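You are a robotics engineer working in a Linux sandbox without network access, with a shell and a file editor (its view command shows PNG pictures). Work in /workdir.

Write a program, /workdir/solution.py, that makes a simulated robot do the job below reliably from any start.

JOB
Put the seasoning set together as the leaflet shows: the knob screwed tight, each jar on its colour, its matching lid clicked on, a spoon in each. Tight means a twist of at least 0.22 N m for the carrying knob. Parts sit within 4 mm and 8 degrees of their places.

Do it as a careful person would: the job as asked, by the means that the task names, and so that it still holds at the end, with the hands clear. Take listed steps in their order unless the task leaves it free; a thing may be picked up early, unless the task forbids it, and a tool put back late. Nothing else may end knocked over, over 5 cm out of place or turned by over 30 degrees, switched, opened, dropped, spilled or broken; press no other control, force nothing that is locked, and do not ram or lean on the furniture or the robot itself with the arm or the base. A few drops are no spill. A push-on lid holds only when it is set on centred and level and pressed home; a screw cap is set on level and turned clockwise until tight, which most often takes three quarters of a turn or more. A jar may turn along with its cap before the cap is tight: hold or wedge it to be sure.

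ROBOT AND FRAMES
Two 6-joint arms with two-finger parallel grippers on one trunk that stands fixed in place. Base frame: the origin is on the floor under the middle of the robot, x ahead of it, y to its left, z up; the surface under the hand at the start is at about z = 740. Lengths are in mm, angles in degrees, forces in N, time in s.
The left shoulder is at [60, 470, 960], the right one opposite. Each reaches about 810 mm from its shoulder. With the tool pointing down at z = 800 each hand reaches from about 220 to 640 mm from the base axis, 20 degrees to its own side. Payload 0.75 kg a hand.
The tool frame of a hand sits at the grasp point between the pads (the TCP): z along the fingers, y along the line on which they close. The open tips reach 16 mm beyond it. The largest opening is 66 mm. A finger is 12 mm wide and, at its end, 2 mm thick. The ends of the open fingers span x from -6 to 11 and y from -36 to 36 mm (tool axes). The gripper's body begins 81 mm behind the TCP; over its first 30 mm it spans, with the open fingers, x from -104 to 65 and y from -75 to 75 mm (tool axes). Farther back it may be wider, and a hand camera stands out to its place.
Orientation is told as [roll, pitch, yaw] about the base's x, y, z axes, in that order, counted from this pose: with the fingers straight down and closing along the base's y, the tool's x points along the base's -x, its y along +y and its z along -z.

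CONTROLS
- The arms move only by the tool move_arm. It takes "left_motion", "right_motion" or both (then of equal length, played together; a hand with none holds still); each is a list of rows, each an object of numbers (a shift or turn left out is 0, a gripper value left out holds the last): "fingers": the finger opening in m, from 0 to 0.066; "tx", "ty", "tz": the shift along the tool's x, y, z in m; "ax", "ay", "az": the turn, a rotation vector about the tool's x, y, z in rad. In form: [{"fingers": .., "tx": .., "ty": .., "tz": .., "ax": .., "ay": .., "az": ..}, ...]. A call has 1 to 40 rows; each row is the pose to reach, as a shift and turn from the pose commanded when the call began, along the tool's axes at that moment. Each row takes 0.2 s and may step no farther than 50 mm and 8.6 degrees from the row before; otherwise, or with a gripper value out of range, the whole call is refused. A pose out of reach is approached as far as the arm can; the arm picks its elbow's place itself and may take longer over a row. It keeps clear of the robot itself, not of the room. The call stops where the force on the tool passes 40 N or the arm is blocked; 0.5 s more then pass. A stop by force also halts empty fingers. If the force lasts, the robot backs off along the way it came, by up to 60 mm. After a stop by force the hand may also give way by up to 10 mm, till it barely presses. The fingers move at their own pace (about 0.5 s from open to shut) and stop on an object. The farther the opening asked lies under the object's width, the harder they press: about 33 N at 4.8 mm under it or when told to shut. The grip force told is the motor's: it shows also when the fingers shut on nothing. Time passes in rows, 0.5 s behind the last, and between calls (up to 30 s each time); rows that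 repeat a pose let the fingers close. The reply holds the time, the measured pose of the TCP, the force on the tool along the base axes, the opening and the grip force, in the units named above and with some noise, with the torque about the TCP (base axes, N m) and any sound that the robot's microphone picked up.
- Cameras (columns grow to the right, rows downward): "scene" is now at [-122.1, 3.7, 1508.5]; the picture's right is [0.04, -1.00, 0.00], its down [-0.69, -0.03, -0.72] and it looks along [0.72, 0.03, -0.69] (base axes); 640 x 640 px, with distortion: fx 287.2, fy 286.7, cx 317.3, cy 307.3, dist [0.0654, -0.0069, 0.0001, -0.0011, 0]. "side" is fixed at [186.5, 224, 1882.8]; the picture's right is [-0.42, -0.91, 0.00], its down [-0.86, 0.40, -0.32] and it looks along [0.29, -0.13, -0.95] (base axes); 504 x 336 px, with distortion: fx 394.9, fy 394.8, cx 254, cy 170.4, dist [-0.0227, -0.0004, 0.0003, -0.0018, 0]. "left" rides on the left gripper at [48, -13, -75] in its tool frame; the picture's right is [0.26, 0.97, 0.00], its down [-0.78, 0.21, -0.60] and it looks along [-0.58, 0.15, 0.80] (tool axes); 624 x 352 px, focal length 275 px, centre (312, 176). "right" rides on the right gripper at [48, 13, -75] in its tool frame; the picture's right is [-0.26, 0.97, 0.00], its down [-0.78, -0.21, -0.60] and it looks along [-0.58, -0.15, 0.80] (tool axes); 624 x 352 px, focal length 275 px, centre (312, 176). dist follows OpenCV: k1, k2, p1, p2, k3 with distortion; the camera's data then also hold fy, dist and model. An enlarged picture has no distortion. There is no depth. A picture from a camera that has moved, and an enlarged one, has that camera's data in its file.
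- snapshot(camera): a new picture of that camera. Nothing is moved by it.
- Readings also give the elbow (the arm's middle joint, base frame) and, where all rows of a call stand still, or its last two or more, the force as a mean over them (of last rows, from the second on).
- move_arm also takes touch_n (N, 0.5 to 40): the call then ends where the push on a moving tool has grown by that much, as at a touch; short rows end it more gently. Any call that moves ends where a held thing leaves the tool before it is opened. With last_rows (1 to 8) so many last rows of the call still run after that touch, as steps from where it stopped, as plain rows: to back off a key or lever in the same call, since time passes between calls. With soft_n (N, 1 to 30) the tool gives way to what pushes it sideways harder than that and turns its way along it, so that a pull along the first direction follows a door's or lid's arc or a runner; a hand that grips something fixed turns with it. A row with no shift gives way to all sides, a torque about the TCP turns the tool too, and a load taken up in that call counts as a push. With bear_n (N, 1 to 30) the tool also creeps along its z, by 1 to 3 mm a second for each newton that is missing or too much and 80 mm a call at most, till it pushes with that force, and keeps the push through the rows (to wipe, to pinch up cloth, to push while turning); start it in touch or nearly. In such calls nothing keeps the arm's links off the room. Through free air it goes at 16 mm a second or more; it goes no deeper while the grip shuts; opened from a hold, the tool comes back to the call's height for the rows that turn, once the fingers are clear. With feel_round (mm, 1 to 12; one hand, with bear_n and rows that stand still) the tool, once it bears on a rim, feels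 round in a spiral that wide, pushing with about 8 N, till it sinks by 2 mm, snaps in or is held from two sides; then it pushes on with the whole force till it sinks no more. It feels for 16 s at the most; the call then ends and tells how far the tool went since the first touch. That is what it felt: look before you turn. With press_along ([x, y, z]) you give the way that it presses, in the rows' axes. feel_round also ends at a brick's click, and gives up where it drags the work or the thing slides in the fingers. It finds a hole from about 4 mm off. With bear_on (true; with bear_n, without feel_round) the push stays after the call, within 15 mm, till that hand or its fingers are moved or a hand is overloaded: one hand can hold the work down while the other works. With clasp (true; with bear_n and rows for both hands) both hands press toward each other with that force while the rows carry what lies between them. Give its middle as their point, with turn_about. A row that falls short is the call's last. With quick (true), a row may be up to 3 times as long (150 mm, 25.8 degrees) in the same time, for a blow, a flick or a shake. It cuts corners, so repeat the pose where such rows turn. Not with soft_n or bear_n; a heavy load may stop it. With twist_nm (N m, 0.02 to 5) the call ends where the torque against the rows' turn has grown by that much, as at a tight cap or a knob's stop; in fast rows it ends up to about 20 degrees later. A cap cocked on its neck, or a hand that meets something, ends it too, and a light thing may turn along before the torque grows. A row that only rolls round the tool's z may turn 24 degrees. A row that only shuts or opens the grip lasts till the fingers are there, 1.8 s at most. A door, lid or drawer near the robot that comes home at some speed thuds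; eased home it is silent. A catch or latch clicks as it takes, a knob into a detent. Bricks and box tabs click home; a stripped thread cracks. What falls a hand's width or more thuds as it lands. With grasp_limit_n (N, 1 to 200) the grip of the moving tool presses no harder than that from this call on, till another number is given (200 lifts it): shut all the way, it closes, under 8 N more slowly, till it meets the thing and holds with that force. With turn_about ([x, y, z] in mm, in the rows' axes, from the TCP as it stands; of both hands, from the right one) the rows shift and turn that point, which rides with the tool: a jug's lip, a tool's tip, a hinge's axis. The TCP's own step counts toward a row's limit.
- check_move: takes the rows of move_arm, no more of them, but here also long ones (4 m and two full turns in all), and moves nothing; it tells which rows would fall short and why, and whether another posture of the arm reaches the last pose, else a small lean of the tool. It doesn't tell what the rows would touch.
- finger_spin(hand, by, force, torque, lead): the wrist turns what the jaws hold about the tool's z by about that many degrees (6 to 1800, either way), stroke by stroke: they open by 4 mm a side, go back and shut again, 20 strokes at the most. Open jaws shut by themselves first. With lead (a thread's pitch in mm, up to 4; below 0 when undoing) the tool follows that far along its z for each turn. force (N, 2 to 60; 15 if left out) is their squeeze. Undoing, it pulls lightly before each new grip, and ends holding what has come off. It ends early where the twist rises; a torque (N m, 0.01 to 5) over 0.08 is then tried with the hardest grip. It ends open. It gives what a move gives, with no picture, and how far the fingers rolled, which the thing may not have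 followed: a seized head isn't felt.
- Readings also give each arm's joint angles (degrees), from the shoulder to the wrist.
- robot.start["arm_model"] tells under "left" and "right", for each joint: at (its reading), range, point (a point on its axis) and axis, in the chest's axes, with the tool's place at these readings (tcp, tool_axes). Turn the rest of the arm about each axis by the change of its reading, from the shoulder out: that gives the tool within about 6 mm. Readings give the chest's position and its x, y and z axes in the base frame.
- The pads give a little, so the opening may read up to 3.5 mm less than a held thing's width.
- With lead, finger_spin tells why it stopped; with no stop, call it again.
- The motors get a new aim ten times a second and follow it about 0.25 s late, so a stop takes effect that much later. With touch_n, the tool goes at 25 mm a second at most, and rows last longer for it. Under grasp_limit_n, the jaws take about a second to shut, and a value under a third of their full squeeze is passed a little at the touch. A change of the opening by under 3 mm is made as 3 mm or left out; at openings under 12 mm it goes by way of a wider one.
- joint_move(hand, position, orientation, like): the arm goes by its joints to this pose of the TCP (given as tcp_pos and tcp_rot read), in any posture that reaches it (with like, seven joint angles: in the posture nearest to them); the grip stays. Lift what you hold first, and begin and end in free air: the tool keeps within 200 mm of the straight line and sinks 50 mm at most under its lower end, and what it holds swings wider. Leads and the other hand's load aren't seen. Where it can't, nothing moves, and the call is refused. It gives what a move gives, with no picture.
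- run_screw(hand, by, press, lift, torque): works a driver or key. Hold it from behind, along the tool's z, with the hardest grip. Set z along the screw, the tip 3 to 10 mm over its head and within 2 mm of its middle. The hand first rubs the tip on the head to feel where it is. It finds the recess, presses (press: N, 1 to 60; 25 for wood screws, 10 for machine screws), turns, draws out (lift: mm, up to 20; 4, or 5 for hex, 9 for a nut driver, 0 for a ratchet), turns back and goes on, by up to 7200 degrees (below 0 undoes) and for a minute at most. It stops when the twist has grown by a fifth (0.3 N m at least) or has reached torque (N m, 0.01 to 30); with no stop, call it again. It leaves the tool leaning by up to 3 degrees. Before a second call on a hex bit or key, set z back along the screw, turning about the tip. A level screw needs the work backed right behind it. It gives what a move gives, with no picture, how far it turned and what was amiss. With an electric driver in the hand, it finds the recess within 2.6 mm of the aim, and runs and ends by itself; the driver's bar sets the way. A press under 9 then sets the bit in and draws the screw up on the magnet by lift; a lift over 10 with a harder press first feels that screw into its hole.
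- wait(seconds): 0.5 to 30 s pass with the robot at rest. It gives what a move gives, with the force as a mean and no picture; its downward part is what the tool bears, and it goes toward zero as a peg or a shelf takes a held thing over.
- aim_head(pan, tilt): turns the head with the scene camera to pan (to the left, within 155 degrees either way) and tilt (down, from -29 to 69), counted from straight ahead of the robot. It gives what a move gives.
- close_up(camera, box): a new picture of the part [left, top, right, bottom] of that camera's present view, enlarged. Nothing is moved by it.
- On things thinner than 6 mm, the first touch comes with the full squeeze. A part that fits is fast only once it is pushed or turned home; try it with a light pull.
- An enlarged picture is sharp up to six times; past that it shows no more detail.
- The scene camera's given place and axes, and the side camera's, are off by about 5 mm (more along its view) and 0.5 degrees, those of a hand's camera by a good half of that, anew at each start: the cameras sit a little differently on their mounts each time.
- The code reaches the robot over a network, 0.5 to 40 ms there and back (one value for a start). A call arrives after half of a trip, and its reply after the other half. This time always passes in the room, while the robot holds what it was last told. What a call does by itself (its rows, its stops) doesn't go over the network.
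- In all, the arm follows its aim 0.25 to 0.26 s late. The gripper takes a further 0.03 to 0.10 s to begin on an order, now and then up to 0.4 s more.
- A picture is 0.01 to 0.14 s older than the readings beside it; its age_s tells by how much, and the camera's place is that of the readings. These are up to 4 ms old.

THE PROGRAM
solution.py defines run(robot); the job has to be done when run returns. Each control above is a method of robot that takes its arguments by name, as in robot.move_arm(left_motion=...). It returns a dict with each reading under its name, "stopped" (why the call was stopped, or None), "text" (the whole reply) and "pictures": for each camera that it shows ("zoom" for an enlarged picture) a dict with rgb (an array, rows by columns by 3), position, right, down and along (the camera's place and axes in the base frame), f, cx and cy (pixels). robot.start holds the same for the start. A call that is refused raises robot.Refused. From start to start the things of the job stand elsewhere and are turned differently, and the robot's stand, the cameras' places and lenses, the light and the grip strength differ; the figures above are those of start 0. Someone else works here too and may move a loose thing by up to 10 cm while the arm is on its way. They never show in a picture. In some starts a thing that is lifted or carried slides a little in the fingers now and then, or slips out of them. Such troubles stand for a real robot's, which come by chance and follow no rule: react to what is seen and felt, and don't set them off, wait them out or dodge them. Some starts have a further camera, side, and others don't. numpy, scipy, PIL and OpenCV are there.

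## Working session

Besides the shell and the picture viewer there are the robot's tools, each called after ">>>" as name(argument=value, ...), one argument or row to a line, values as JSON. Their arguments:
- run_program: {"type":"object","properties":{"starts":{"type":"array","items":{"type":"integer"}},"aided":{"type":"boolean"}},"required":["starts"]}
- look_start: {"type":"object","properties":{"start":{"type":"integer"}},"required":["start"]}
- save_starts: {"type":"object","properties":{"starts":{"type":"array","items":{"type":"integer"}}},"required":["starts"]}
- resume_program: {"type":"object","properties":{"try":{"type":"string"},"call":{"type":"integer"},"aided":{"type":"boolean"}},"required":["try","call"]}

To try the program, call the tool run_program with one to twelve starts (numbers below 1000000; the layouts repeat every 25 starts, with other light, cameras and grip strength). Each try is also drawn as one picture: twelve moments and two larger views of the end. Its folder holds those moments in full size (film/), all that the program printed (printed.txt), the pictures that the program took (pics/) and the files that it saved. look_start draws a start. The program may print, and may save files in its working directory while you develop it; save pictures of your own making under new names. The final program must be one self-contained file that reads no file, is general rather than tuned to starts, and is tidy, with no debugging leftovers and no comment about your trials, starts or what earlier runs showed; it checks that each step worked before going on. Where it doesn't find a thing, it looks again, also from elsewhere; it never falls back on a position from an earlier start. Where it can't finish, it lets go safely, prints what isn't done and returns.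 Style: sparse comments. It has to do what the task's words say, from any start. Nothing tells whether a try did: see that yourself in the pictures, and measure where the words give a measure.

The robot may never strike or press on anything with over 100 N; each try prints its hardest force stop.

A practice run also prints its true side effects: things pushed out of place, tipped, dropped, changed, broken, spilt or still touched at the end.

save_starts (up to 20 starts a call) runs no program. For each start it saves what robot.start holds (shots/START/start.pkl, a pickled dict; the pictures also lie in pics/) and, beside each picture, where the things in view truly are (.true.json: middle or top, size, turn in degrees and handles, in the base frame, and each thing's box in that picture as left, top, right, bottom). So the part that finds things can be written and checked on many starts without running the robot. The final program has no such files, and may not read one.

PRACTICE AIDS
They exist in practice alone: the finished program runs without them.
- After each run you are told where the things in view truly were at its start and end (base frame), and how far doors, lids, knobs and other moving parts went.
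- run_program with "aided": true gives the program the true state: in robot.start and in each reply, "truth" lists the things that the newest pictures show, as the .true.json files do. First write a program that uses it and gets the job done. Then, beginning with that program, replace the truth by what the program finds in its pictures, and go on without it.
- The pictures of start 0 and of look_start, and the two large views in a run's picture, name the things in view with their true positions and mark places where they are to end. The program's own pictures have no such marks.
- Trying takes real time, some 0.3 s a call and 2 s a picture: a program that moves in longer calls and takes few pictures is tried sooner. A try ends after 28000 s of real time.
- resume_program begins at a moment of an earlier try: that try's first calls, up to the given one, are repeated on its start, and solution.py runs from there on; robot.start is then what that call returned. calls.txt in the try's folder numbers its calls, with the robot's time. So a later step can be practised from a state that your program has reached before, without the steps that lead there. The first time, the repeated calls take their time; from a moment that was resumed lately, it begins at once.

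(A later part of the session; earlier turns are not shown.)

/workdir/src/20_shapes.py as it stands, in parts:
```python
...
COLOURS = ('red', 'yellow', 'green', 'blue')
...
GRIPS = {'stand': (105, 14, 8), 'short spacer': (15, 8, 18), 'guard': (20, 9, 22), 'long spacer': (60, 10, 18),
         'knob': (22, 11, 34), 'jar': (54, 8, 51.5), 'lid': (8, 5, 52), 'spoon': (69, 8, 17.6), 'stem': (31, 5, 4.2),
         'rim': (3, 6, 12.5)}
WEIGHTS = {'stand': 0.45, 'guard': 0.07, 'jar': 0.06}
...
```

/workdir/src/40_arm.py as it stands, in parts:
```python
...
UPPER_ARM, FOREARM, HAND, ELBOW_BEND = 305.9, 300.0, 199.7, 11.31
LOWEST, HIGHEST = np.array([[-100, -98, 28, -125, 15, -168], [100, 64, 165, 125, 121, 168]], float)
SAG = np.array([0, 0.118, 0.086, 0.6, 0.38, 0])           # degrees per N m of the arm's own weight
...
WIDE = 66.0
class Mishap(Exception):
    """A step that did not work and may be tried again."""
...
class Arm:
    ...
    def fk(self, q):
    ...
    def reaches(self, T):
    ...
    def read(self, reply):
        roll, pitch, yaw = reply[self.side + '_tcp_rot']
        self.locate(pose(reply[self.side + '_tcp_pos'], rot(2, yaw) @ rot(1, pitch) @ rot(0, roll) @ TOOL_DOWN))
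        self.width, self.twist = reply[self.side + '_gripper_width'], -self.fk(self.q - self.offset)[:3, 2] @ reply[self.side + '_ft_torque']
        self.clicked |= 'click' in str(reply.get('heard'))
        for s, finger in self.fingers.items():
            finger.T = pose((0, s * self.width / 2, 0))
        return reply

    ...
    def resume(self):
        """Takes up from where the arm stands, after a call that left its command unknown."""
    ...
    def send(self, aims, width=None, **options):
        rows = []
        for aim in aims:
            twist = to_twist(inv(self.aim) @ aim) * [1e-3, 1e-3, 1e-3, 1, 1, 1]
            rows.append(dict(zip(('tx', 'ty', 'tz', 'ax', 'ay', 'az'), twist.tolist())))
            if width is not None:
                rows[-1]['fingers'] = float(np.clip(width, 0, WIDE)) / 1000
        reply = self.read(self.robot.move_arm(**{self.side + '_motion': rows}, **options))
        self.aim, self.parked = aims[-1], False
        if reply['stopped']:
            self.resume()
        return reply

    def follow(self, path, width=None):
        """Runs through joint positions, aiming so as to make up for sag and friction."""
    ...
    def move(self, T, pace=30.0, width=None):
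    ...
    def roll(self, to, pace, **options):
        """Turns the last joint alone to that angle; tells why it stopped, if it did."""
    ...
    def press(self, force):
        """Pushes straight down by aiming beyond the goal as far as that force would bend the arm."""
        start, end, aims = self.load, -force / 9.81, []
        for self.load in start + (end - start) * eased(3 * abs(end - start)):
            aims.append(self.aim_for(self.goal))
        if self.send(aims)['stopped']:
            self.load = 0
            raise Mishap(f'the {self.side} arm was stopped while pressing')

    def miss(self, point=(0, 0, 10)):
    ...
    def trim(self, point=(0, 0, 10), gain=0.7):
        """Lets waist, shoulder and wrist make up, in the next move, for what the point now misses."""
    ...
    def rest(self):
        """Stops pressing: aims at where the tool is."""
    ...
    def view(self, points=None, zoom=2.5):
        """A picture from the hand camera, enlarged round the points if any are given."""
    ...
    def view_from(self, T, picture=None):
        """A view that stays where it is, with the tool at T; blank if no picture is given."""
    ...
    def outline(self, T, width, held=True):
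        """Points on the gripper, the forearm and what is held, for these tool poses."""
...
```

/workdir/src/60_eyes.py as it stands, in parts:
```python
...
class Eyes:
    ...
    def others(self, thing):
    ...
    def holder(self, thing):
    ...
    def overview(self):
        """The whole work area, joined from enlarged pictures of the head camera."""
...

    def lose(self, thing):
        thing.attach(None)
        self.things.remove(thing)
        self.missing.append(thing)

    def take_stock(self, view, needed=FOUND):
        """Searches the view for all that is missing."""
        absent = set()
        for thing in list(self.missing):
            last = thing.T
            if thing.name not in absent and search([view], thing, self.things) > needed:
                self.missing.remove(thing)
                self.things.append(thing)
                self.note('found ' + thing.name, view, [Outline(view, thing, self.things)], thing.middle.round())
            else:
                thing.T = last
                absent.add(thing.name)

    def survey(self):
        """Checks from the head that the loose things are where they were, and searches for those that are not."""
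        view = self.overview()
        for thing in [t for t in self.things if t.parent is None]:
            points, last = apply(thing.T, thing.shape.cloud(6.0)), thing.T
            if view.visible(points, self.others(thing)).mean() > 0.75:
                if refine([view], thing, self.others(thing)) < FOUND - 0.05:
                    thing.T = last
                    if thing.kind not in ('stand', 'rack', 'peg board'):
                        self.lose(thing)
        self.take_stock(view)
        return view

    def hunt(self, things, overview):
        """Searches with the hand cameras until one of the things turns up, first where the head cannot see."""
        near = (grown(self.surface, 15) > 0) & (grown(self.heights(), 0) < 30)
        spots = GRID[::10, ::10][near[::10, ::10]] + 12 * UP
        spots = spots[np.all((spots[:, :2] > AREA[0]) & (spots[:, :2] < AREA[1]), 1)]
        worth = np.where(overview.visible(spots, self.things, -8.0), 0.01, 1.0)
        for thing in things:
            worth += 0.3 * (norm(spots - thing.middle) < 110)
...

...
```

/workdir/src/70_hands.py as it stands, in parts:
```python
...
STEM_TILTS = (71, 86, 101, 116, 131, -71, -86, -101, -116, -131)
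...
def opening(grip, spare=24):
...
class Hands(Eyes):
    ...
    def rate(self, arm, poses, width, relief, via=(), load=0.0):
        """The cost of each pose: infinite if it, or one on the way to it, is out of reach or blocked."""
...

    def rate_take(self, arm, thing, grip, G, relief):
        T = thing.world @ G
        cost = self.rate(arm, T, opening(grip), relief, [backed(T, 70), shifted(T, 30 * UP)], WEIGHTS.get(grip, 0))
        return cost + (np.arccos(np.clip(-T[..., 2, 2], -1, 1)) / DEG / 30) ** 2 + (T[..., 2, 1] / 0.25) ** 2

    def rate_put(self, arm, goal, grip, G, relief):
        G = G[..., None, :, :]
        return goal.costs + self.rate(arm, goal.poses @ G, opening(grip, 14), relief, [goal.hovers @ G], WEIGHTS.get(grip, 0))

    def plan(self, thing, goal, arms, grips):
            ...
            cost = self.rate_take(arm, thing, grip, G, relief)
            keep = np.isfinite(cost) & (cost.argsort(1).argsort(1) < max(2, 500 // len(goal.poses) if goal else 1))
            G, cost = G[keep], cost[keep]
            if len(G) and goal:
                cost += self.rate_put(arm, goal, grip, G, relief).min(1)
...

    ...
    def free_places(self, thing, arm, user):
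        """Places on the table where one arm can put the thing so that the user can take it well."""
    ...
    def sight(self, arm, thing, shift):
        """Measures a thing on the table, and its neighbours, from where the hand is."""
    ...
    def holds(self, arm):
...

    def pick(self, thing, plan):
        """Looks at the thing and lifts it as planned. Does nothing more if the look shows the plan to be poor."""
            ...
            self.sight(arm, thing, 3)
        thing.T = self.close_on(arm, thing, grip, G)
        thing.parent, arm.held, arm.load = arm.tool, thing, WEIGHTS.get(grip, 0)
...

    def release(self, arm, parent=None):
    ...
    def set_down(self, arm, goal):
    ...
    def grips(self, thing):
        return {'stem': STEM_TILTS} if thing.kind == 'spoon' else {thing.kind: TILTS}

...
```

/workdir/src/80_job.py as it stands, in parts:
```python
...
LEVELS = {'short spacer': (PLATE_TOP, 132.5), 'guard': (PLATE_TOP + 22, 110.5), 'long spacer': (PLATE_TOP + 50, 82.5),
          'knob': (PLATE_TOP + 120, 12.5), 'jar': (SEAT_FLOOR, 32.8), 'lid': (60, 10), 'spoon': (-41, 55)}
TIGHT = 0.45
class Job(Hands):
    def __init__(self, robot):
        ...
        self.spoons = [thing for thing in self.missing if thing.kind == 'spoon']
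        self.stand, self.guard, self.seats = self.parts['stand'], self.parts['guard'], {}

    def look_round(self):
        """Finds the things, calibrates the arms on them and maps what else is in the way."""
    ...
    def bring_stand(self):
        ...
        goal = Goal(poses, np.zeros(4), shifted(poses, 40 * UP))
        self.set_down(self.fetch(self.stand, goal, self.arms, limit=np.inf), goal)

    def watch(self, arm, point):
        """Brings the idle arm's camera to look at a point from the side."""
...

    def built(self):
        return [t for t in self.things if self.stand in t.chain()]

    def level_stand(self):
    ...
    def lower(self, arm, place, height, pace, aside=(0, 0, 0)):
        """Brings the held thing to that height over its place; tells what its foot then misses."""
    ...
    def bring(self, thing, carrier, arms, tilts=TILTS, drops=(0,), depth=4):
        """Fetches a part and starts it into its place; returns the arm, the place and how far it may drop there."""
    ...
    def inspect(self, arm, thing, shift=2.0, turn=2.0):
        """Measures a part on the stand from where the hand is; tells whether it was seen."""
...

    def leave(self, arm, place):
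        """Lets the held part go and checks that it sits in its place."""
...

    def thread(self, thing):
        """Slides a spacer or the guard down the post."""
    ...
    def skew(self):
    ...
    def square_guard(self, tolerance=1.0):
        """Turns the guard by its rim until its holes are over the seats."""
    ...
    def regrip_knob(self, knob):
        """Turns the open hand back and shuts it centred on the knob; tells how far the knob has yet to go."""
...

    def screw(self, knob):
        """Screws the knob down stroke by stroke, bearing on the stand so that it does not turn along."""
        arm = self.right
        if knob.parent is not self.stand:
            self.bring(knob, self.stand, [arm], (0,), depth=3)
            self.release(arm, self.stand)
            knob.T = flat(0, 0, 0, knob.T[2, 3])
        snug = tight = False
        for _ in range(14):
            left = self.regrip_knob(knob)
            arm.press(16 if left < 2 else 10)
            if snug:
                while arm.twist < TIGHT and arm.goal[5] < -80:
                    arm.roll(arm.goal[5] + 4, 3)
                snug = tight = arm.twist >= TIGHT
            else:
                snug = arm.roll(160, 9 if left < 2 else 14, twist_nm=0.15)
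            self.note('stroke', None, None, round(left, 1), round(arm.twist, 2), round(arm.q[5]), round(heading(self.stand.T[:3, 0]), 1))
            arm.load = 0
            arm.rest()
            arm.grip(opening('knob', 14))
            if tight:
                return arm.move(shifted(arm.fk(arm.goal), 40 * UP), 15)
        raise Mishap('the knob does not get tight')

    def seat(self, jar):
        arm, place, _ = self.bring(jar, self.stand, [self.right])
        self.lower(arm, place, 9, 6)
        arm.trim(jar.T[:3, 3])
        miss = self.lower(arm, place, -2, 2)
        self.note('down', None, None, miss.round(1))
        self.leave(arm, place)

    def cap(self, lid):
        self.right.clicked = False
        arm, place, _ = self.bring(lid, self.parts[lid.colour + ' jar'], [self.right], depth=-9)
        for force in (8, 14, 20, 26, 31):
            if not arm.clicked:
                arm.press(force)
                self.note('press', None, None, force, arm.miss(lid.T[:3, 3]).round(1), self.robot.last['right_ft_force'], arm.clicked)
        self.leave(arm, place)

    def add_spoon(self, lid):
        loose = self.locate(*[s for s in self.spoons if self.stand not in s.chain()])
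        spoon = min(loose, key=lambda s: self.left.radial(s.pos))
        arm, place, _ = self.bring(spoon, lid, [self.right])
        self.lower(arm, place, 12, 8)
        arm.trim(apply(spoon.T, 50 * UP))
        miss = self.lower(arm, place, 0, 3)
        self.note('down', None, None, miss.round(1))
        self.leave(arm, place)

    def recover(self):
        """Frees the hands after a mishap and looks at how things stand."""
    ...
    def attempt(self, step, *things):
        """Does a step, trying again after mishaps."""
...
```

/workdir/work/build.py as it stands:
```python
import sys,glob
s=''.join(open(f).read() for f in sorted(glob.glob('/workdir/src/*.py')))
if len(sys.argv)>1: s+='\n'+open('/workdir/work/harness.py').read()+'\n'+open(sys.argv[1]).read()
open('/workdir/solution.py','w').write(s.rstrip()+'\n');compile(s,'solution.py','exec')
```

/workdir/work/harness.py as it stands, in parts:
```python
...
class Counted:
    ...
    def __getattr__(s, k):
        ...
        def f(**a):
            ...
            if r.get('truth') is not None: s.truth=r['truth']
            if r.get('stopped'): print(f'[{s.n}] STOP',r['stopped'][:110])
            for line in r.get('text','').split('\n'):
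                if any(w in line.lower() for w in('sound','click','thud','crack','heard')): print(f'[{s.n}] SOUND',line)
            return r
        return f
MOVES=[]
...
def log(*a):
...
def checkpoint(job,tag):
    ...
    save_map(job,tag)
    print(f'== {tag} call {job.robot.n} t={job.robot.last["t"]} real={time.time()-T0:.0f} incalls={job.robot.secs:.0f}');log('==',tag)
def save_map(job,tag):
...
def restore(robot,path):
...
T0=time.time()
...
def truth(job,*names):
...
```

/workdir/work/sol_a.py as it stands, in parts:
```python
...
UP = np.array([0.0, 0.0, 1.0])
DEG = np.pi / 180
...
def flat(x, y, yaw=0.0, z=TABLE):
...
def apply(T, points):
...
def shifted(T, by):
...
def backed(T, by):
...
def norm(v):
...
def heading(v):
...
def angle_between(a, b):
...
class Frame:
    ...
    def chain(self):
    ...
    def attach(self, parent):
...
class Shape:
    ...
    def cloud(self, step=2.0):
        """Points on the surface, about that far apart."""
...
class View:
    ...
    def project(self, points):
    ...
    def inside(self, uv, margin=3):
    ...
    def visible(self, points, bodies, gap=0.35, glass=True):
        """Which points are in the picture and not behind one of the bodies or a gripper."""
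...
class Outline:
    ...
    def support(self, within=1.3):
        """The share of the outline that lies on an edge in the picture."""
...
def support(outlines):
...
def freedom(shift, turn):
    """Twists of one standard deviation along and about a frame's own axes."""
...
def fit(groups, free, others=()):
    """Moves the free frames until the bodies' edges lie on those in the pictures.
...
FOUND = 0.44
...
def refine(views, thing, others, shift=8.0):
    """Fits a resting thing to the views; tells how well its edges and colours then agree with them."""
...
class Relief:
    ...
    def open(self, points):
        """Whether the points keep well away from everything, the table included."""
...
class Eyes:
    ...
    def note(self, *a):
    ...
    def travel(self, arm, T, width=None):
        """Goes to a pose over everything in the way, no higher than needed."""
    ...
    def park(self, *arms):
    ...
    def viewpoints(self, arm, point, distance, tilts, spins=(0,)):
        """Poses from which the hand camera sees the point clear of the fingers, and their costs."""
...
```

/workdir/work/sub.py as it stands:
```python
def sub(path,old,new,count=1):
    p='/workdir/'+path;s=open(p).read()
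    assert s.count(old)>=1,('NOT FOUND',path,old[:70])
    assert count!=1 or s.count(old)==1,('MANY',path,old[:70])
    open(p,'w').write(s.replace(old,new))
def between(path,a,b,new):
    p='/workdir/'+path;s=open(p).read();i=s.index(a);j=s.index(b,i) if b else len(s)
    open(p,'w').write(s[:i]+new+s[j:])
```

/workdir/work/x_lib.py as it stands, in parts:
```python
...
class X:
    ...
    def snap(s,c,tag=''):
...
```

```bash
cd /workdir && python3 - <<'E'
import sys;sys.path.insert(0,'work')
from sub import *
sub('src/40_arm.py',"[[-100, -98, 28, -125, 15, -168], [100, 64, 165,","[[-100, -98, 28, -125, 11, -168], [100, 68.5, 165,")
between('src/70_hands.py',"TILTS =","Goal =",'''TILTS = (0, 10, 20, 28, 36, 42, 46, 49, 52, -10, -20, -30, -42, -49)
ASKEW = tuple(sign * tilt for tilt in range(46, 157, 5) for sign in (1, -1))
''')
sub('src/70_hands.py',"{'stem': STEM_TILTS} if thing.kind == 'spoon'","{'stem': ASKEW, 'spoon': ASKEW} if thing.kind == 'spoon'")
between('src/70_hands.py',"    def rate_take","    def rate_put",'''    def rate_take(self, arm, thing, grip, G, relief):
        T = thing.world @ G
        cost = self.rate(arm, T, opening(grip), relief, [shifted(T, 30 * UP)], WEIGHTS.get(grip, 0))
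        cost += 2 * ~arm.reaches(backed(T, 70)) + 5 * (grip == 'spoon' and not thing.upright)
        return cost + (np.arccos(np.clip(-T[..., 2, 2], -1, 1)) / DEG / 30) ** 2 + (T[..., 2, 1] / 0.25) ** 2

''')
sub('src/70_hands.py',"""            keep = np.isfinite(cost) & (cost.argsort(1).argsort(1) < max(2, 500 // len(goal.poses) if goal else 1))
""","""            keep = np.isfinite(cost) & (cost.argsort(1).argsort(1) < max(2, 500 // len(goal.poses) if goal else 1))
            keep &= cost < cost.min() + 15
""")
between('src/70_hands.py',"    def pick(self","        thing.T = self.close_on",'''    def look_at(self, arm, point, near=()):
        """Brings the hand's camera to see the point, from one of the near poses if one will do."""
        relief = self.relief(arm=arm.other)
        fit_for = (T for T in near if arm.reaches(T) and relief.open(arm.outline(T, WIDE))
                   and (view := arm.view_from(T)).inside(view.project(point), 35) and view.visible(point[None], ()))
        T = next(fit_for, None)
        if T is None:
            poses, cost = self.viewpoints(arm, point, 230, (0, 15, 30, 45, 55), (-60, 0, 60))
            if not len(poses):
                raise Mishap(f'the {arm.side} hand cannot get a view')
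            T = poses[np.argmin(cost - 3 * poses[:, 2, 2] * -1)]
        self.travel(arm, T, WIDE)

    def pick(self, thing, plan):
        """Looks at the thing and lifts it as planned. Does nothing more if the look shows the plan to be poor."""
        _, arm, grip, G = plan
        self.park(arm.other)
        before = self.rate_take(arm, thing, grip, G, self.relief([thing]))
        self.look_at(arm, thing.middle, [shifted(backed(thing.world @ G, back), UP * rise)
                                         for rise in (0, 25, 50, 80) for back in (70, 100, 130, 40, 10)])
        self.sight(arm, thing, 10)
        if self.rate_take(arm, thing, grip, G, self.relief([thing])) > before + 6:
            return False
        T = thing.world @ G
        self.travel(arm, backed(T, 35) if arm.reaches(backed(T, 35)) else shifted(T, 30 * UP), opening(grip))
        if grip != 'stem':
            self.sight(arm, thing, 3)
''')
sub('src/70_hands.py',"cost - 3 * poses[:, 2, 2] * -1","cost + 3 * poses[:, 2, 2]")
sub('src/80_job.py',"""        self.lower(arm, place, 9, 6)
        arm.trim(jar.T[:3, 3])
        miss = self.lower(arm, place, -2, 2)
""","""        self.note('mid', None, None, self.lower(arm, place, 9, 4).round(1))
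        miss = self.lower(arm, place, -2, 2)
""")
E
cat > work/e11.py <<'E'
def experiment(robot):
    job=restore(robot,'/workdir/runs/027_start0/cp_yellowjar.pkl')
    for c in COLOURS[2:]:
        job.attempt(job.seat,job.parts[c+' jar']);checkpoint(job,c+'jar')
    truth(job,'jar')
    for c in COLOURS:
        job.attempt(job.cap,job.parts[c+' lid']);checkpoint(job,c+'lid')
    for c in COLOURS:
        job.attempt(job.add_spoon,job.parts[c+' lid']);checkpoint(job,c+'spoon')
E
python3 work/build.py work/e11.py; sed -n '388,393p' runs/027_start0/calls.txt;  sed -n '184,188p' runs/027_start0/calls.txt; head -3 runs/027_start0/calls.txt
```

```text
388 583.5 s move_arm
389 584.2 s move_arm
390 585.7 s move_arm
391 585.8 s snapshot
392 587.2 s move_arm
393 588.5 s move_arm
184 281.5 s move_arm
185 281.5 s snapshot
186 283.1 s move_arm
187 284.0 s move_arm
188 284.7 s move_arm
1 1.0 s joint_move
2 4.5 s move_arm
3 5.3 s joint_move
```

>>> resume_program(
  try="027_start0",
  call=391,
  aided=true,
)

```text
start 0: the program ran to its end; ended at 1002 s after 297 calls; force stops 5, the hardest at 44 N; side effects: cruet jar green is still touched; cruet lid green is still touched; picture: runs/028_start0/film.png
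truly, at the start (base frame, mm): seasoning stand base middle [511.0, -15.0, 815.0], turned -89.0 degrees; short spacer middle [308.0, -146.0, 751.0], turned -127.0 degrees; jar guard middle [517.0, 187.0, 754.0], turned -4.0 degrees; long spacer middle [343.0, -76.0, 775.0], turned 94.0 degrees; red spoon jar middle [432.0, -365.0, 775.0], turned 132.0 degrees; stopper spoon middle [563.0, 540.0, 755.0], turned -12.0 degrees; yellow spoon jar middle [343.0, 2.0, 775.0], turned 177.0 degrees; stopper spoon middle [420.0, 459.0, 756.0], turned 104.0 degrees; green spoon jar middle [683.0, -83.0, 775.0], turned -24.0 degrees; stopper spoon middle [633.0, 348.0, 756.0], turned -24.0 degrees; blue spoon jar middle [622.0, -203.0, 775.0], turned -167.0 degrees; stopper spoon middle [675.0, 294.0, 755.0], turned -111.0 degrees; carrying knob middle [375.0, 78.0, 756.0], turned -19.0 degrees; red jar lid middle [525.0, -178.0, 747.0], turned 104.0 degrees; yellow jar lid middle [331.0, -388.0, 747.0], turned -106.0 degrees; green jar lid middle [637.0, -342.0, 747.0], turned 119.0 degrees
truly, at the end (base frame, mm): seasoning stand base middle [403.0, -103.0, 815.0], turned -82.0 degrees; jar guard middle [403.0, -103.0, 794.0], turned -79.0 degrees; long spacer middle [404.0, -104.0, 843.0], turned 98.0 degrees; red spoon jar middle [345.0, -80.0, 806.0], turned 120.0 degrees; stopper spoon middle [563.0, 540.0, 755.0], turned -12.0 degrees; yellow spoon jar middle [531.0, -376.0, 775.0], turned 132.0 degrees; stopper spoon middle [420.0, 459.0, 756.0], turned 104.0 degrees; green spoon jar middle [497.0, -273.0, 775.0], turned 4.0 degrees; stopper spoon middle [633.0, 348.0, 756.0], turned -24.0 degrees; blue spoon jar middle [439.0, -53.0, 788.0], turned 67.0 degrees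; stopper spoon middle [675.0, 294.0, 755.0], turned -111.0 degrees; carrying knob middle [403.0, -103.0, 894.0], turned 54.0 degrees; red jar lid middle [352.0, -47.0, 812.0], turned -174.0 degrees; yellow jar lid middle [359.0, -160.0, 793.0], turned -82.0 degrees; green jar lid middle [497.0, -273.0, 808.0], turned 131.0 degrees; blue jar lid middle [383.0, -257.0, 747.0], turned -148.0 degrees
452 incalls=137
[('jar guar', 399, -107, 794, -85.0, 0), ('red spoo', 363, -53, 821, 97.0, 0), ('yellow s', 531, -376, 775, 132.0, 0), ('green sp', 447, -146, 788, 78.0, 0), ('blue spo', 440, -59, 788, 62.0, 0), ('red jar ', 507, -279, 747, 120.0, 0), ('yellow j', 331, -388, 747, -106.0, 0), ('green ja', 637, -342, 747, 119.0, 0)]
Trouble: the right arm did not arrive.
[511] STOP stopped in row 4 (right hand): the force on the tool passed its limit at 43 N (the readings are from after the
Trouble: the right arm did not get through: stopped in row 4 (right hand): the force on the tool passed its limit at 43 N (the readings are from after the stop); the commanded pose is now the measured one.
[561] STOP stopped in row 11 (right hand): the force on the tool passed its limit at 44 N (the readings are from after th
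Trouble: the right arm did not get through: stopped in row 11 (right hand): the force on the tool passed its limit at 44 N (the readings are from after the stop); the commanded pose is now the measured one.
Trouble: the left arm did not arrive.
== redlid call 615 t=892.1 real=817 incalls=481
FAR 642 right [ -9.  -9. -22.] [47. 30. 97. -0. 57.  4.] 
== yellowlid call 647 t=939.0 real=887 incalls=547
[671] SOUND heard: snap
[675] STOP stopped in row 3 (right hand): the force on the tool passed its limit at 40 N (the readings are from after the
Trouble: the right arm was stopped while pressing.
FAR 677 right [12. 12. 50.] [ 37.  29.  77.  11.  63. -70.] 
Trouble: the right arm did not get through: it fell short.
FAR 681 right [10. 31. 32.] [27. 29. 99.  2. 36. -7.] 
Trouble: the right arm did not get through: it fell short.
FAR 683 right [ -4. -26. -30.] [24. 29. 99.  1. 41. -7.] 
Trouble: the right arm did not get through: it fell short.
FAR 687 right [13.  7. 31.] [ 24.  29. 100.   2.  37.  -7.] 
Trouble: the right arm did not get through: it fell short.
[688] STOP stopped in row 3 (right hand): the force on the tool passed its limit at 40 N (the readings are from after the
Trouble: the left arm did not get through: stopped in row 3 (right hand): the force on the tool passed its limit at 40 N (the readings are from after the stop); the commanded pose is now the measured one.
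follow:830 <move:846 <recover:1783 <attempt:1795 <experiment:1895 <run:1880 Mishap('the left arm did not get through: stopped in row 3 (right hand): the force on the tool passed its limit at 40 N (the readings are from after the stop); the commanded pose is now the measured one')
```

```bash
cd /workdir && awk '/== yellowlid/{f=1} f' runs/028_start0/log.txt | uniq | cut -c1-120 | head -30;  awk '/== greenjar/{exit} 1' runs/028_start0/log.txt | uniq | cut -c1-120 | head -50
```

```text
== yellowlid
[647] fetch green lid ('right', 5.4, array([ 0.17,  0.04, -0.98]))
[651] sight green lid 0.84 [-2.2  0.3 -0.5]
[653] sight green lid 0.88 [ 0.3  0.2 -0.5]
[656] gripped green lid 50.7 [-0.   0.2  0.6]
[658] hold green lid 0.92 [-0.2 -0.1  0.2  0.1  0.3 -0. ]
[660] hold green lid 0.87 [-0.2  0.1  0.3  0.2 -0.   0. ]
[664] measure green lid 0.34 0.71 0.07 0.17 0.78 0.81 0.76 0.94 0.89 [ 0.6  1.5 -0.8 -0.8 -0.1 -0.5]
[664] measure green lid 0.23 0.41 0.06 0.1 0.0 0.05 0.74 0.77 0.66 0.68 0.67 [ 0.6  1.5 -0.8 -0.8 -0.1 -0.5]
[665] stage 15 [1.5 0.9 0.4]
[666] stage 9 [-0.  -0.5  1.3]
[668] measure green lid 0.47 0.74 0.02 0.2 0.87 0.77 0.67 1.0 0.86 [-0.   0.8 -0.2 -0.6 -0.  -0. ]
[668] measure green lid 0.28 0.43 0.08 0.08 0.01 0.04 0.64 0.76 0.63 0.71 0.79 [-0.   0.8 -0.2 -0.6 -0.  -0. ]
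[669] stage 4 [-0.1 -1.1  0.5]
[670] in [-0.8  0.9  1.3]
[671] press 8 [-0.3  0.2 -0.5] [-2.3, -3.7, 16.7] False
[672] press 14 [-0.5 -0.  -0.8] [1.7, 1.2, 23.1] False
[673] press 20 [-0.5 -0.2 -0.9] [4.2, 2.5, 28.7] False
[674] press 26 [-0.6 -0.3 -1.7] [2.3, 1.7, 34.3] False
   true stand [ 399. -107.  -86.] est [408.5 -99.4]
[391] fetch green jar ('right', 6.8, array([ 0.65,  0.38, -0.66]))
[404] fetch green jar ('right', 6.8, array([ 0.65,  0.38, -0.66]))
[406] sight green jar 0.69 [-2.1  0.2 -1. ]
[409] sight green jar 0.63 [ 0.3  0.2 -0.1]
[412] gripped green jar 50.3 [3.9 0.2 1.3]
[414] hold green jar 0.68 [-1.8 -1.5  0.1 -0.5  0.9 -0. ]
[416] hold green jar 0.68 [-0.5 -0.   0.1  0.2  0.2 -0. ]
[419] measure green jar 0.5 0.49 0.15 0.08 0.49 0.37 0.66 [  4.4 -10.3   0.8  -0.2   0.   -0.3]
[419] measure green jar 0.65 0.67 0.16 0.28 0.65 0.84 0.49 [  4.4 -10.3   0.8  -0.2   0.   -0.3]
[420] stage 15 [ 0.2 -0.5 -1.4]
[421] stage 9 [-0.1 -0.3  2.7]
[423] measure green jar 0.59 0.54 0.25 0.17 0.65 0.51 0.0 0.67 [-0.3  0.4  0.4  0.   0.1 -0.1]
[423] measure green jar 0.66 0.66 0.17 0.2 0.64 0.67 0.5 [-0.3  0.4  0.4  0.   0.1 -0.1]
[424] stage 4 [-1.6 -0.2  1.1]
[425] in [0.5 0.3 0. ]
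[426] mid [-1.1 -0.8 -0.6]
[427] down [1.2 1.4 5. ]
[431] inspect green jar 0.75 0.83 0.25 0.14 0.75 0.52 0.8 0.75 [ 0.8 -1.3 -0.6 -0.1  0.7 -0. ]
```

```bash
cd /workdir && python3 - <<'E'
import sys;sys.path.insert(0,'work')
from sub import *
sub('src/40_arm.py',"self.clicked |= 'click' in str(reply.get('heard'))","self.clicked |= any(sound in str(reply.get('heard')) for sound in ('click', 'snap'))")
sub('src/40_arm.py',"""        if self.send(aims)['stopped']:
            self.load = 0
            raise Mishap(f'the {self.side} arm was stopped while pressing')
""","""        return self.send(aims)['stopped']
""")
sub('src/40_arm.py',"""        if reply['stopped']:
            self.resume()
        return reply
""","""        if reply['stopped']:
            self.load = max(self.load, 0)
            self.resume()
        return reply
""")
between('src/60_eyes.py',"    def lose(self","    def take_stock",'''    def group(self, thing):
        """The thing and all that it carries."""
        return [t for t in self.things if thing in t.chain()]

    def lose(self, thing):
        for each in self.group(thing):
            each.attach(None)
            self.things.remove(each)
            self.missing.append(each)

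''')
between('src/60_eyes.py',"    def survey(self","    def hunt(self",'''    def track(self, view, thing):
        """Follows a large thing, with all that it carries, that may have been pushed some way."""
        last, results = thing.T, []
        for turn, radius in [(0, 8)] + [(turn, 120) for turn in (0, 9, -9, 18, -18, 27, -27, 36, -36)]:
            thing.T = last @ flat(0, 0, turn, 0)
            for shift in (radius, 4):
                outlines, _ = fit([(view, self.group(thing), shift)], {thing: freedom((shift, shift, 0.5), (0.2, 0.2, 3))}, self.things)
            results.append((support(outlines), thing.T))
            if results[-1][0] > 0.6:
                break
        thing.T = max(results, key=lambda r: r[0])[1]

    def survey(self):
        """Checks from the head that the loose things are where they were, and searches for those that are not."""
        view = self.overview()
        for thing in [t for t in self.things if t.parent is None]:
            last = thing.T
            if thing.kind in ('stand', 'rack', 'peg board'):
                self.track(view, thing)
            elif view.visible(apply(last, thing.shape.cloud(6.0)), self.others(thing)).mean() > 0.75:
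                if refine([view], thing, self.others(thing)) < FOUND - 0.05:
                    thing.T = last
                    self.lose(thing)
        self.take_stock(view)
        return view

''')
sub('src/80_job.py',"'lid': (60, 10)","'lid': (60.7, 9.3)")
sub('src/80_job.py',"""    def built(self):
        return [t for t in self.things if self.stand in t.chain()]
""","""    def built(self):
        return self.group(self.stand)
""")
between('src/80_job.py',"    def leave(self","    def thread(self",'''    def confirm(self, arm, thing, place):
        """Checks that the part sits in its place, looking twice if in doubt. If not, it counts as loose again."""
        for look in range(2):
            thing.T = place
            if look:
                self.look_at(arm, thing.middle)
            seen = self.inspect(arm, thing)
            if seen and norm((thing.T - place)[:3, 3]) < 3.5 and angle_between(thing.T[:3, 2], UP) < 6:
                return
        if seen:
            thing.attach(None)
        else:
            self.lose(thing)
        raise Mishap(f'the {thing.name} is not in its place')

    def leave(self, arm, place):
        thing = arm.held
        self.release(arm, place.parent)
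        thing.T = place.T
        arm.move(shifted(arm.fk(arm.goal), 55 * UP), 15)
        self.confirm(arm, thing, place.T)

''')
between('src/80_job.py',"    def screw(self","    def seat(self",'''    def screw(self, knob):
        """Screws the knob down stroke by stroke, bearing on the stand so that it does not turn along."""
        arm, snug = self.right, False
        if knob.parent is not self.stand:
            self.square_guard(1.2)
            self.bring(knob, self.stand, [arm], (0,), depth=3)
            self.release(arm, self.stand)
            knob.T = flat(0, 0, 0, knob.T[2, 3])
        for _ in range(14):
            left = self.regrip_knob(knob)
            arm.press(16 if left < 2 else 10)
            if snug:
                while arm.twist < TIGHT and arm.goal[5] < -80:
                    arm.roll(arm.goal[5] + 4, 3)
                snug = self.tight = arm.twist >= TIGHT
            else:
                snug = arm.roll(160, 9 if left < 2 else 14, twist_nm=0.15)
            self.note('stroke', None, None, round(left, 1), round(arm.twist, 2), round(arm.q[5]), round(heading(self.stand.T[:3, 0]), 1))
            arm.load = 0
            arm.rest()
            arm.grip(opening('knob', 14))
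            if self.tight:
                arm.move(shifted(arm.fk(arm.goal), 40 * UP), 15)
                return self.confirm(arm, knob, flat(0, 0, 0, LEVELS['knob'][0]))
            if abs(self.skew()) > 2.2 and left < 3.2:
                self.square_guard(1.2)
        raise Mishap('the knob does not get tight')

''')
between('src/80_job.py',"    def cap(self","    def add_spoon",'''    def cap(self, lid):
        """Sets the lid on its jar and presses harder and harder until it is heard to snap."""
        arm = self.right
        arm.clicked = False
        _, place, _ = self.bring(lid, self.parts[lid.colour + ' jar'], [arm], depth=3)
        for force in (6, 11, 16, 21, 26):
            stopped = arm.press(force)
            self.note('press', None, None, force, arm.miss(lid.T[:3, 3]).round(1), self.robot.last['right_ft_force'], arm.clicked)
            if arm.clicked:
                return self.leave(arm, place)
            if stopped:
                break
        arm.load = 0
        arm.rest()
        raise Mishap(f'the {lid.name} does not snap on')

''')
between('src/80_job.py',"    def recover(self",None,'''    def review(self):
        """Looks the finished set over once more."""
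        self.park(self.left)
        for thing in self.built():
            if thing.kind in ('lid', 'spoon'):
                if thing.kind == 'lid':
                    self.look_at(self.right, thing.middle)
                self.confirm(self.right, thing, thing.T)

    def steps(self):
        """What is left to do, in the leaflet's order."""
        built, lids = self.built(), [self.parts[colour + ' lid'] for colour in COLOURS]
        stack = [self.parts[name] for name in ('short spacer', 'guard', 'long spacer')]
        jars = [self.parts[colour + ' jar'] for colour in COLOURS]
        return ([('finding the parts', self.look_round)] * (not self.seats)
                + [('moving the stand', self.bring_stand)] * (not self.stationed)
                + [(t.name, lambda t=t: self.thread(t)) for t in stack if t not in built]
                + [('knob', lambda: self.screw(self.parts['knob']))] * (not self.tight)
                + [(t.name, lambda t=t: self.seat(t)) for t in jars if t not in built]
                + [(t.name, lambda t=t: self.cap(t)) for t in lids if t not in built]
                + [(f'spoon in the {t.colour} jar', lambda t=t: self.add_spoon(t)) for t in lids if len(self.group(t)) < 2])

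    def recover(self):
        """Frees the hands after a mishap and looks at how things stand."""
        for arm in self.arms:
            if arm.held and not self.holds(arm):
                self.lose(arm.held)
                arm.held = None
            arm.load = WEIGHTS.get(arm.hold, 0) if arm.held else 0
            if not arm.held and arm.width < GRIPS.get(arm.hold, [0, 0, 0])[2] + 5:
                arm.grip(opening(arm.hold, 14))
        for arm in self.arms:
            if arm.held and arm.held is not self.stand:
                self.park(arm.other)
                self.set_down(arm, self.free_places(arm.held, arm, arm))
        if self.seats and not self.holder(self.stand):
            self.survey()

    def assemble(self):
        """Works through the steps, trying each again after mishaps."""
        failures, upset = collections.Counter(), False
        while max(failures.values(), default=0) < 7:
            name, step = (self.steps() + [('the last check', self.review)])[0]
            try:
                if upset:
                    self.recover()
                else:
                    step()
                    self.passed(name)
                    if step == self.review:
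                        return self.park(*self.arms)
                upset = False
            except (Mishap, self.robot.Refused) as mishap:
                print(f'Trouble with {name}: {mishap}.')
                failures[name] += 1
                upset = True

    def passed(self, name):
        pass
''')
sub('src/80_job.py',"self.parts['guard'], {}\n","self.parts['guard'], {}\n        self.stationed = self.tight = False\n")
sub('src/80_job.py',"limit=np.inf), goal)\n","limit=np.inf), goal)\n        self.stationed = True\n")
sub('work/harness.py',"    print(f'== {tag} call {job.robot.n} t={job.robot.last[\"t\"]} real={time.time()-T0:.0f} incalls={job.robot.secs:.0f}');log('==',tag)","    log(f'== {tag} call {job.robot.n} t={job.robot.last[\"t\"]} real={time.time()-T0:.0f} incalls={job.robot.secs:.0f}')")
sub('work/harness.py',"            if r.get('stopped'): print(f'[{s.n}] STOP',r['stopped'][:110])","            if r.get('stopped'):\n                log(f'[{s.n}] STOP',r['stopped'])\n                if 'torque grew' not in r['stopped']: print(f'[{s.n}] STOP',r['stopped'][:90])")
sub('work/harness.py',"""            for line in r.get('text','').split('\\n'):
                if any(w in line.lower() for w in('sound','click','thud','crack','heard')): print(f'[{s.n}] SOUND',line)
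""","""            if r.get('heard'):
                log(f'[{s.n}] SOUND',r['heard'])
                if r['heard']!='snap': print(f'[{s.n}] SOUND',r['heard'])
""")
open('/workdir/work/harness.py','a').write('''
Job.passed=lambda job,name: checkpoint(job,name.replace('spoon in the','spoon').replace(' ','_'))
_recover=Job.recover
def recover_(job):
    log('** recover');recover_.k=getattr(recover_,'k',0)+1;checkpoint(job,f'rec{recover_.k}');print(f'  [{job.robot.n}]',end=' ');_recover(job)
Job.recover=recover_
''')
E
cat > work/e12.py <<'E'
def experiment(robot):
    job=Job(Counted(robot));job.assemble();print('left to do:',[n for n,_ in job.steps()],f'real {time.time()-T0:.0f}')
E
python3 work/build.py work/e12.py; grep -n "heard" runs/028_start0/*.txt | head -3
```

```text
runs/028_start0/printed.txt:15:[671] SOUND heard: snap
```

>>> run_program(
  starts=[0,1,4,7],
  aided=true,
)

```text
start 0: the program ran to its end; ended at 1095 s after 725 calls; force stops 0; side effects: none; picture: runs/029_start0/film.png
truly, at the start (base frame, mm): seasoning stand base middle [511.0, -15.0, 815.0], turned -89.0 degrees; short spacer middle [308.0, -146.0, 751.0], turned -127.0 degrees; jar guard middle [517.0, 187.0, 754.0], turned -4.0 degrees; long spacer middle [343.0, -76.0, 775.0], turned 94.0 degrees; red spoon jar middle [432.0, -365.0, 775.0], turned 132.0 degrees; stopper spoon middle [563.0, 540.0, 755.0], turned -12.0 degrees; yellow spoon jar middle [343.0, 2.0, 775.0], turned 177.0 degrees; stopper spoon middle [420.0, 459.0, 756.0], turned 104.0 degrees; green spoon jar middle [683.0, -83.0, 775.0], turned -24.0 degrees; stopper spoon middle [633.0, 348.0, 756.0], turned -24.0 degrees; blue spoon jar middle [622.0, -203.0, 775.0], turned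 -167.0 degrees; stopper spoon middle [675.0, 294.0, 755.0], turned -111.0 degrees; carrying knob middle [375.0, 78.0, 756.0], turned -19.0 degrees; red jar lid middle [525.0, -178.0, 747.0], turned 104.0 degrees; yellow jar lid middle [331.0, -388.0, 747.0], turned -106.0 degrees; green jar lid middle [637.0, -342.0, 747.0], turned 119.0 degrees
truly, at the end (base frame, mm): seasoning stand base middle [401.0, -103.0, 815.0], turned -92.0 degrees; short spacer middle [401.0, -103.0, 769.0], turned -137.0 degrees; jar guard middle [401.0, -103.0, 794.0], turned -2.0 degrees; long spacer middle [401.0, -103.0, 843.0], turned 93.0 degrees; red spoon jar middle [359.0, -58.0, 788.0], turned 112.0 degrees; stopper spoon middle [563.0, 540.0, 755.0], turned -12.0 degrees; yellow spoon jar middle [372.0, -370.0, 766.0], turned -153.0 degrees; stopper spoon middle [420.0, 459.0, 756.0], turned 104.0 degrees; green spoon jar middle [683.0, -83.0, 775.0], turned -24.0 degrees; stopper spoon middle [633.0, 348.0, 756.0], turned -24.0 degrees; blue spoon jar middle [622.0, -203.0, 775.0], turned -167.0 degrees; stopper spoon middle [675.0, 294.0, 755.0], turned -111.0 degrees; carrying knob middle [401.0, -103.0, 894.0], turned 16.0 degrees; red jar lid middle [520.0, -241.0, 747.0], turned 109.0 degrees; yellow jar lid middle [328.0, -389.0, 747.0], turned -107.0 degrees; green jar lid middle [637.0, -342.0, 747.0], turned 119.0 degrees
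[383] STOP stopped in row 5 (right hand): the held thing left the tool; the commanded pose is now the
Trouble with yellow jar: the right arm did not get through: stopped in row 5 (right hand): the held thing left the tool; the commanded pose is now the measured one.
  [383] Trouble with yellow jar: the yellow jar is nowhere to be seen.
  [440] Trouble with yellow jar: the yellow jar is nowhere to be seen.
  [495] Trouble with yellow jar: the yellow jar is nowhere to be seen.
  [551] Trouble with yellow jar: the yellow jar is nowhere to be seen.
  [607] Trouble with yellow jar: the yellow jar is nowhere to be seen.
  [666] Trouble with yellow jar: the yellow jar is nowhere to be seen.
left to do: ['yellow jar', 'green jar', 'blue jar', 'red lid', 'yellow lid', 'green lid', 'blue lid', 'spoon in the red jar', 'spoon in the yellow jar', 'spoon in the green jar', 'spoon in the blue jar'] real 980

start 1: the program ran to its end; ended at 1764 s after 1133 calls; force stops 0; side effects: none; picture: runs/029_start1/film.png
truly, at the start (base frame, mm): seasoning stand base middle [535.0, -47.0, 815.0], turned 21.0 degrees; short spacer middle [394.0, 107.0, 751.0], turned 85.0 degrees; jar guard middle [535.0, 181.0, 754.0], turned 86.0 degrees; long spacer middle [652.0, 329.0, 775.0], turned 82.0 degrees; red spoon jar middle [587.0, -205.0, 775.0], turned -98.0 degrees; stopper spoon middle [366.0, 27.0, 755.0], turned -153.0 degrees; yellow spoon jar middle [334.0, -173.0, 775.0], turned -168.0 degrees; stopper spoon middle [368.0, 199.0, 756.0], turned -20.0 degrees; green spoon jar middle [443.0, -207.0, 775.0], turned 65.0 degrees; stopper spoon middle [518.0, 381.0, 756.0], turned 23.0 degrees; blue spoon jar middle [351.0, -62.0, 775.0], turned 97.0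 degrees; stopper spoon middle [413.0, 239.0, 755.0], turned -168.0 degrees; carrying knob middle [300.0, 5.0, 756.0], turned 178.0 degrees; red jar lid middle [382.0, -332.0, 747.0], turned 36.0 degrees; yellow jar lid middle [289.0, -450.0, 747.0], turned 9.0 degrees; green jar lid middle [427.0, -417.0, 747.0], turned 97.0 degrees
truly, at the end (base frame, mm): seasoning stand base middle [366.0, -133.0, 815.0], turned -1.0 degrees; jar guard middle [366.0, -133.0, 794.0], turned 89.0 degrees; long spacer middle [366.0, -133.0, 843.0], turned -110.0 degrees; red spoon jar middle [323.0, -174.0, 788.0], turned -76.0 degrees; stopper spoon middle [323.0, -88.0, 813.0], turned -44.0 degrees; yellow spoon jar middle [409.0, -176.0, 788.0], turned -107.0 degrees; stopper spoon middle [323.0, -175.0, 813.0], turned 116.0 degrees; green spoon jar middle [411.0, -90.0, 788.0], turned -129.0 degrees; stopper spoon middle [410.0, -90.0, 813.0], turned -14.0 degrees; blue spoon jar middle [324.0, -88.0, 788.0], turned 40.0 degrees; stopper spoon middle [408.0, -176.0, 813.0], turned -78.0 degrees; carrying knob middle [366.0, -133.0, 894.0], turned -165.0 degrees; red jar lid middle [323.0, -174.0, 821.0], turned 64.0 degrees; yellow jar lid middle [409.0, -176.0, 821.0], turned 15.0 degrees; green jar lid middle [411.0, -90.0, 821.0], turned 102.0 degrees; blue jar lid middle [324.0, -88.0, 821.0], turned 73.0 degrees
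Trouble with moving the stand: the yellow jar is not where it was.
  [55] [106] STOP stopped in row 5 (right hand): the held thing left the tool; the commanded pose is now the
Trouble with moving the stand: the right arm did not get through: stopped in row 5 (right hand): the held thing left the tool; the commanded pose is now the measured one.
  [106] Trouble with knob: the knob does not go in.
  [300] Trouble with the last check: the blue lid is not in its place.
  [877] Trouble with blue lid: the blue lid is not where it was.
  [911] Trouble with blue lid: the blue lid is not where it was.
  [948] Trouble with blue lid: the blue lid is not where it was.
  [985] Trouble with blue lid: the blue lid is not where it was.
  [1022] Trouble with blue lid: the blue lid is not where it was.
  [1059] Trouble with blue lid: the blue lid is not where it was.
  [1096] Trouble with blue lid: the blue lid is not where it was.
left to do: ['blue lid', 'spoon in the blue jar'] real 1681

start 4: the program ran to its end; ended at 414 s after 286 calls; force stops 1, the hardest at 40 N; side effects: none; picture: runs/029_start4/film.png
truly, at the start (base frame, mm): seasoning stand base middle [480.0, -90.0, 815.0], turned -90.0 degrees; short spacer middle [460.0, 190.0, 751.0], turned 69.0 degrees; jar guard middle [595.0, 115.0, 754.0], turned 165.0 degrees; long spacer middle [337.0, -138.0, 775.0], turned -130.0 degrees; red spoon jar middle [654.0, -273.0, 775.0], turned -83.0 degrees; stopper spoon middle [371.0, 110.0, 755.0], turned 37.0 degrees; yellow spoon jar middle [607.0, -446.0, 775.0], turned -14.0 degrees; stopper spoon middle [432.0, 38.0, 755.0], turned -151.0 degrees; green spoon jar middle [382.0, -500.0, 775.0], turned 92.0 degrees; stopper spoon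 middle [421.0, 121.0, 756.0], turned -168.0 degrees; blue spoon jar middle [543.0, -268.0, 775.0], turned -23.0 degrees; stopper spoon middle [395.0, 359.0, 755.0], turned -154.0 degrees; carrying knob middle [311.0, 0.0, 756.0], turned -66.0 degrees; red jar lid middle [363.0, -263.0, 747.0], turned 134.0 degrees; yellow jar lid middle [368.0, -375.0, 747.0], turned -135.0 degrees; green jar lid middle [634.0, -145.0, 747.0], turned -116.0 degrees
truly, at the end (base frame, mm): seasoning stand base middle [378.0, -104.0, 815.0], turned -109.0 degrees; short spacer middle [378.0, -104.0, 769.0], turned 20.0 degrees; jar guard middle [378.0, -104.0, 794.0], turned 148.0 degrees; long spacer middle [378.0, -104.0, 843.0], turned -132.0 degrees; red spoon jar middle [654.0, -273.0, 775.0], turned -83.0 degrees; stopper spoon middle [371.0, 110.0, 755.0], turned 37.0 degrees; yellow spoon jar middle [607.0, -446.0, 775.0], turned -14.0 degrees; stopper spoon middle [432.0, 38.0, 755.0], turned -151.0 degrees; green spoon jar middle [382.0, -500.0, 775.0], turned 92.0 degrees; stopper spoon middle [418.0, 121.0, 755.0], turned -168.0 degrees; blue spoon jar middle [543.0, -268.0, 775.0], turned -23.0 degrees; stopper spoon middle [395.0, 359.0, 755.0], turned -154.0 degrees; carrying knob middle [447.0, -308.0, 756.0], turned -126.0 degrees; red jar lid middle [363.0, -263.0, 747.0], turned 134.0 degrees; yellow jar lid middle [368.0, -375.0, 747.0], turned -135.0 degrees; green jar lid middle [634.0, -145.0, 747.0], turned -116.0 degrees
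Trouble with guard: the guard or the stand does not look as it should.
  [165] FAR 241 right [ 2.  6. 25.] [ 54.  53.  55. -22.  70. -89.] 
Trouble with knob: the right arm did not get through: it fell short.
  [241] FAR 242 right [ -2.  -4. -27.] [ 54.  52.  53. -21.  75. -89.] 
Trouble with knob: the right arm did not get through: it fell short.
  [242] FAR 256 right [ 2.  7. 25.] [ 54.  52.  55. -22.  70. -89.] 
Trouble with knob: the right arm did not get through: it fell short.
  [256] FAR 257 right [ -3.  -4. -30.] [ 54.  52.  53. -21.  75. -89.] 
Trouble with knob: the right arm did not get through: it fell short.
  [257] [271] STOP stopped in row 4 (right hand): the force on the tool passed its limit at 40 N (the reading
Trouble with knob: the right arm did not get through: stopped in row 4 (right hand): the force on the tool passed its limit at 40 N (the readings are from after the stop); the commanded pose is now the measured one.
  [271] FAR 285 right [ 1.  9. 25.] [ 54.  52.  56. -22.  69. -89.] 
Trouble with knob: the right arm did not get through: it fell short.
  [285] FAR 286 right [ -0.  -8. -28.] [ 54.  51.  55. -21.  74. -89.] 
Trouble with knob: the right arm did not get through: it fell short.
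left to do: ['knob', 'red jar', 'yellow jar', 'green jar', 'blue jar', 'red lid', 'yellow lid', 'green lid', 'blue lid', 'spoon in the red jar', 'spoon in the yellow jar', 'spoon in the green jar', 'spoon in the blue jar'] real 451

start 7: the program ran to its end; ended at 636 s after 477 calls; force stops 0; side effects: none; picture: runs/029_start7/film.png
truly, at the start (base frame, mm): seasoning stand base middle [541.0, -167.0, 815.0], turned 179.0 degrees; short spacer middle [417.0, 76.0, 751.0], turned -129.0 degrees; jar guard middle [537.0, 108.0, 754.0], turned -90.0 degrees; long spacer middle [293.0, 235.0, 775.0], turned 143.0 degrees; red spoon jar middle [437.0, -425.0, 775.0], turned 81.0 degrees; stopper spoon middle [294.0, 154.0, 755.0], turned -158.0 degrees; yellow spoon jar middle [339.0, -345.0, 775.0], turned 81.0 degrees; stopper spoon middle [352.0, 260.0, 755.0], turned 150.0 degrees; green spoon jar middle [548.0, -344.0, 775.0], turned -166.0 degrees; stopper spoon middle [392.0, 369.0, 756.0], turned -20.0 degrees; blue spoon jar middle [679.0, -149.0, 775.0], turned 116.0 degrees; stopper spoon middle [680.0, 160.0, 755.0], turned 26.0 degrees; carrying knob middle [392.0, -96.0, 756.0], turned 154.0 degrees; red jar lid middle [399.0, -223.0, 747.0], turned -47.0 degrees; yellow jar lid middle [425.0, -318.0, 747.0], turned -41.0 degrees; green jar lid middle [657.0, -329.0, 747.0], turned -171.0 degrees
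truly, at the end (base frame, mm): seasoning stand base middle [370.0, -103.0, 815.0], turned -176.0 degrees; short spacer middle [370.0, -103.0, 769.0], turned -64.0 degrees; jar guard middle [370.0, -103.0, 794.0], turned -72.0 degrees; long spacer middle [371.0, -104.0, 843.0], turned -109.0 degrees; red spoon jar middle [437.0, -425.0, 775.0], turned 81.0 degrees; stopper spoon middle [294.0, 154.0, 755.0], turned -158.0 degrees; yellow spoon jar middle [339.0, -345.0, 775.0], turned 81.0 degrees; stopper spoon middle [352.0, 260.0, 755.0], turned 150.0 degrees; green spoon jar middle [548.0, -344.0, 775.0], turned -166.0 degrees; stopper spoon middle [392.0, 369.0, 756.0], turned -20.0 degrees; blue spoon jar middle [679.0, -149.0, 775.0], turned 116.0 degrees; stopper spoon middle [680.0, 160.0, 755.0], turned 26.0 degrees; carrying knob middle [427.0, -518.0, 756.0], turned 34.0 degrees; red jar lid middle [346.0, -471.0, 747.0], turned -47.0 degrees; yellow jar lid middle [425.0, -318.0, 747.0], turned -41.0 degrees; green jar lid middle [657.0, -329.0, 747.0], turned -171.0 degrees
Trouble with moving the stand: the stand is not where it was.
  [87] Trouble with long spacer: the long spacer does not go in.
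  [234] Trouble with long spacer: the long spacer is not in its place.
  [282] Trouble with long spacer: the long spacer is not in its place.
  [322] Trouble with long spacer: the long spacer is not in its place.
  [360] Trouble with long spacer: the long spacer is not in its place.
  [400] Trouble with long spacer: the long spacer is not in its place.
  [439] Trouble with long spacer: the long spacer is not in its place.
left to do: ['long spacer', 'knob', 'red jar', 'yellow jar', 'green jar', 'blue jar', 'red lid', 'yellow lid', 'green lid', 'blue lid', 'spoon in the red jar', 'spoon in the yellow jar', 'spoon in the green jar', 'spoon in the blue jar'] real 658
```

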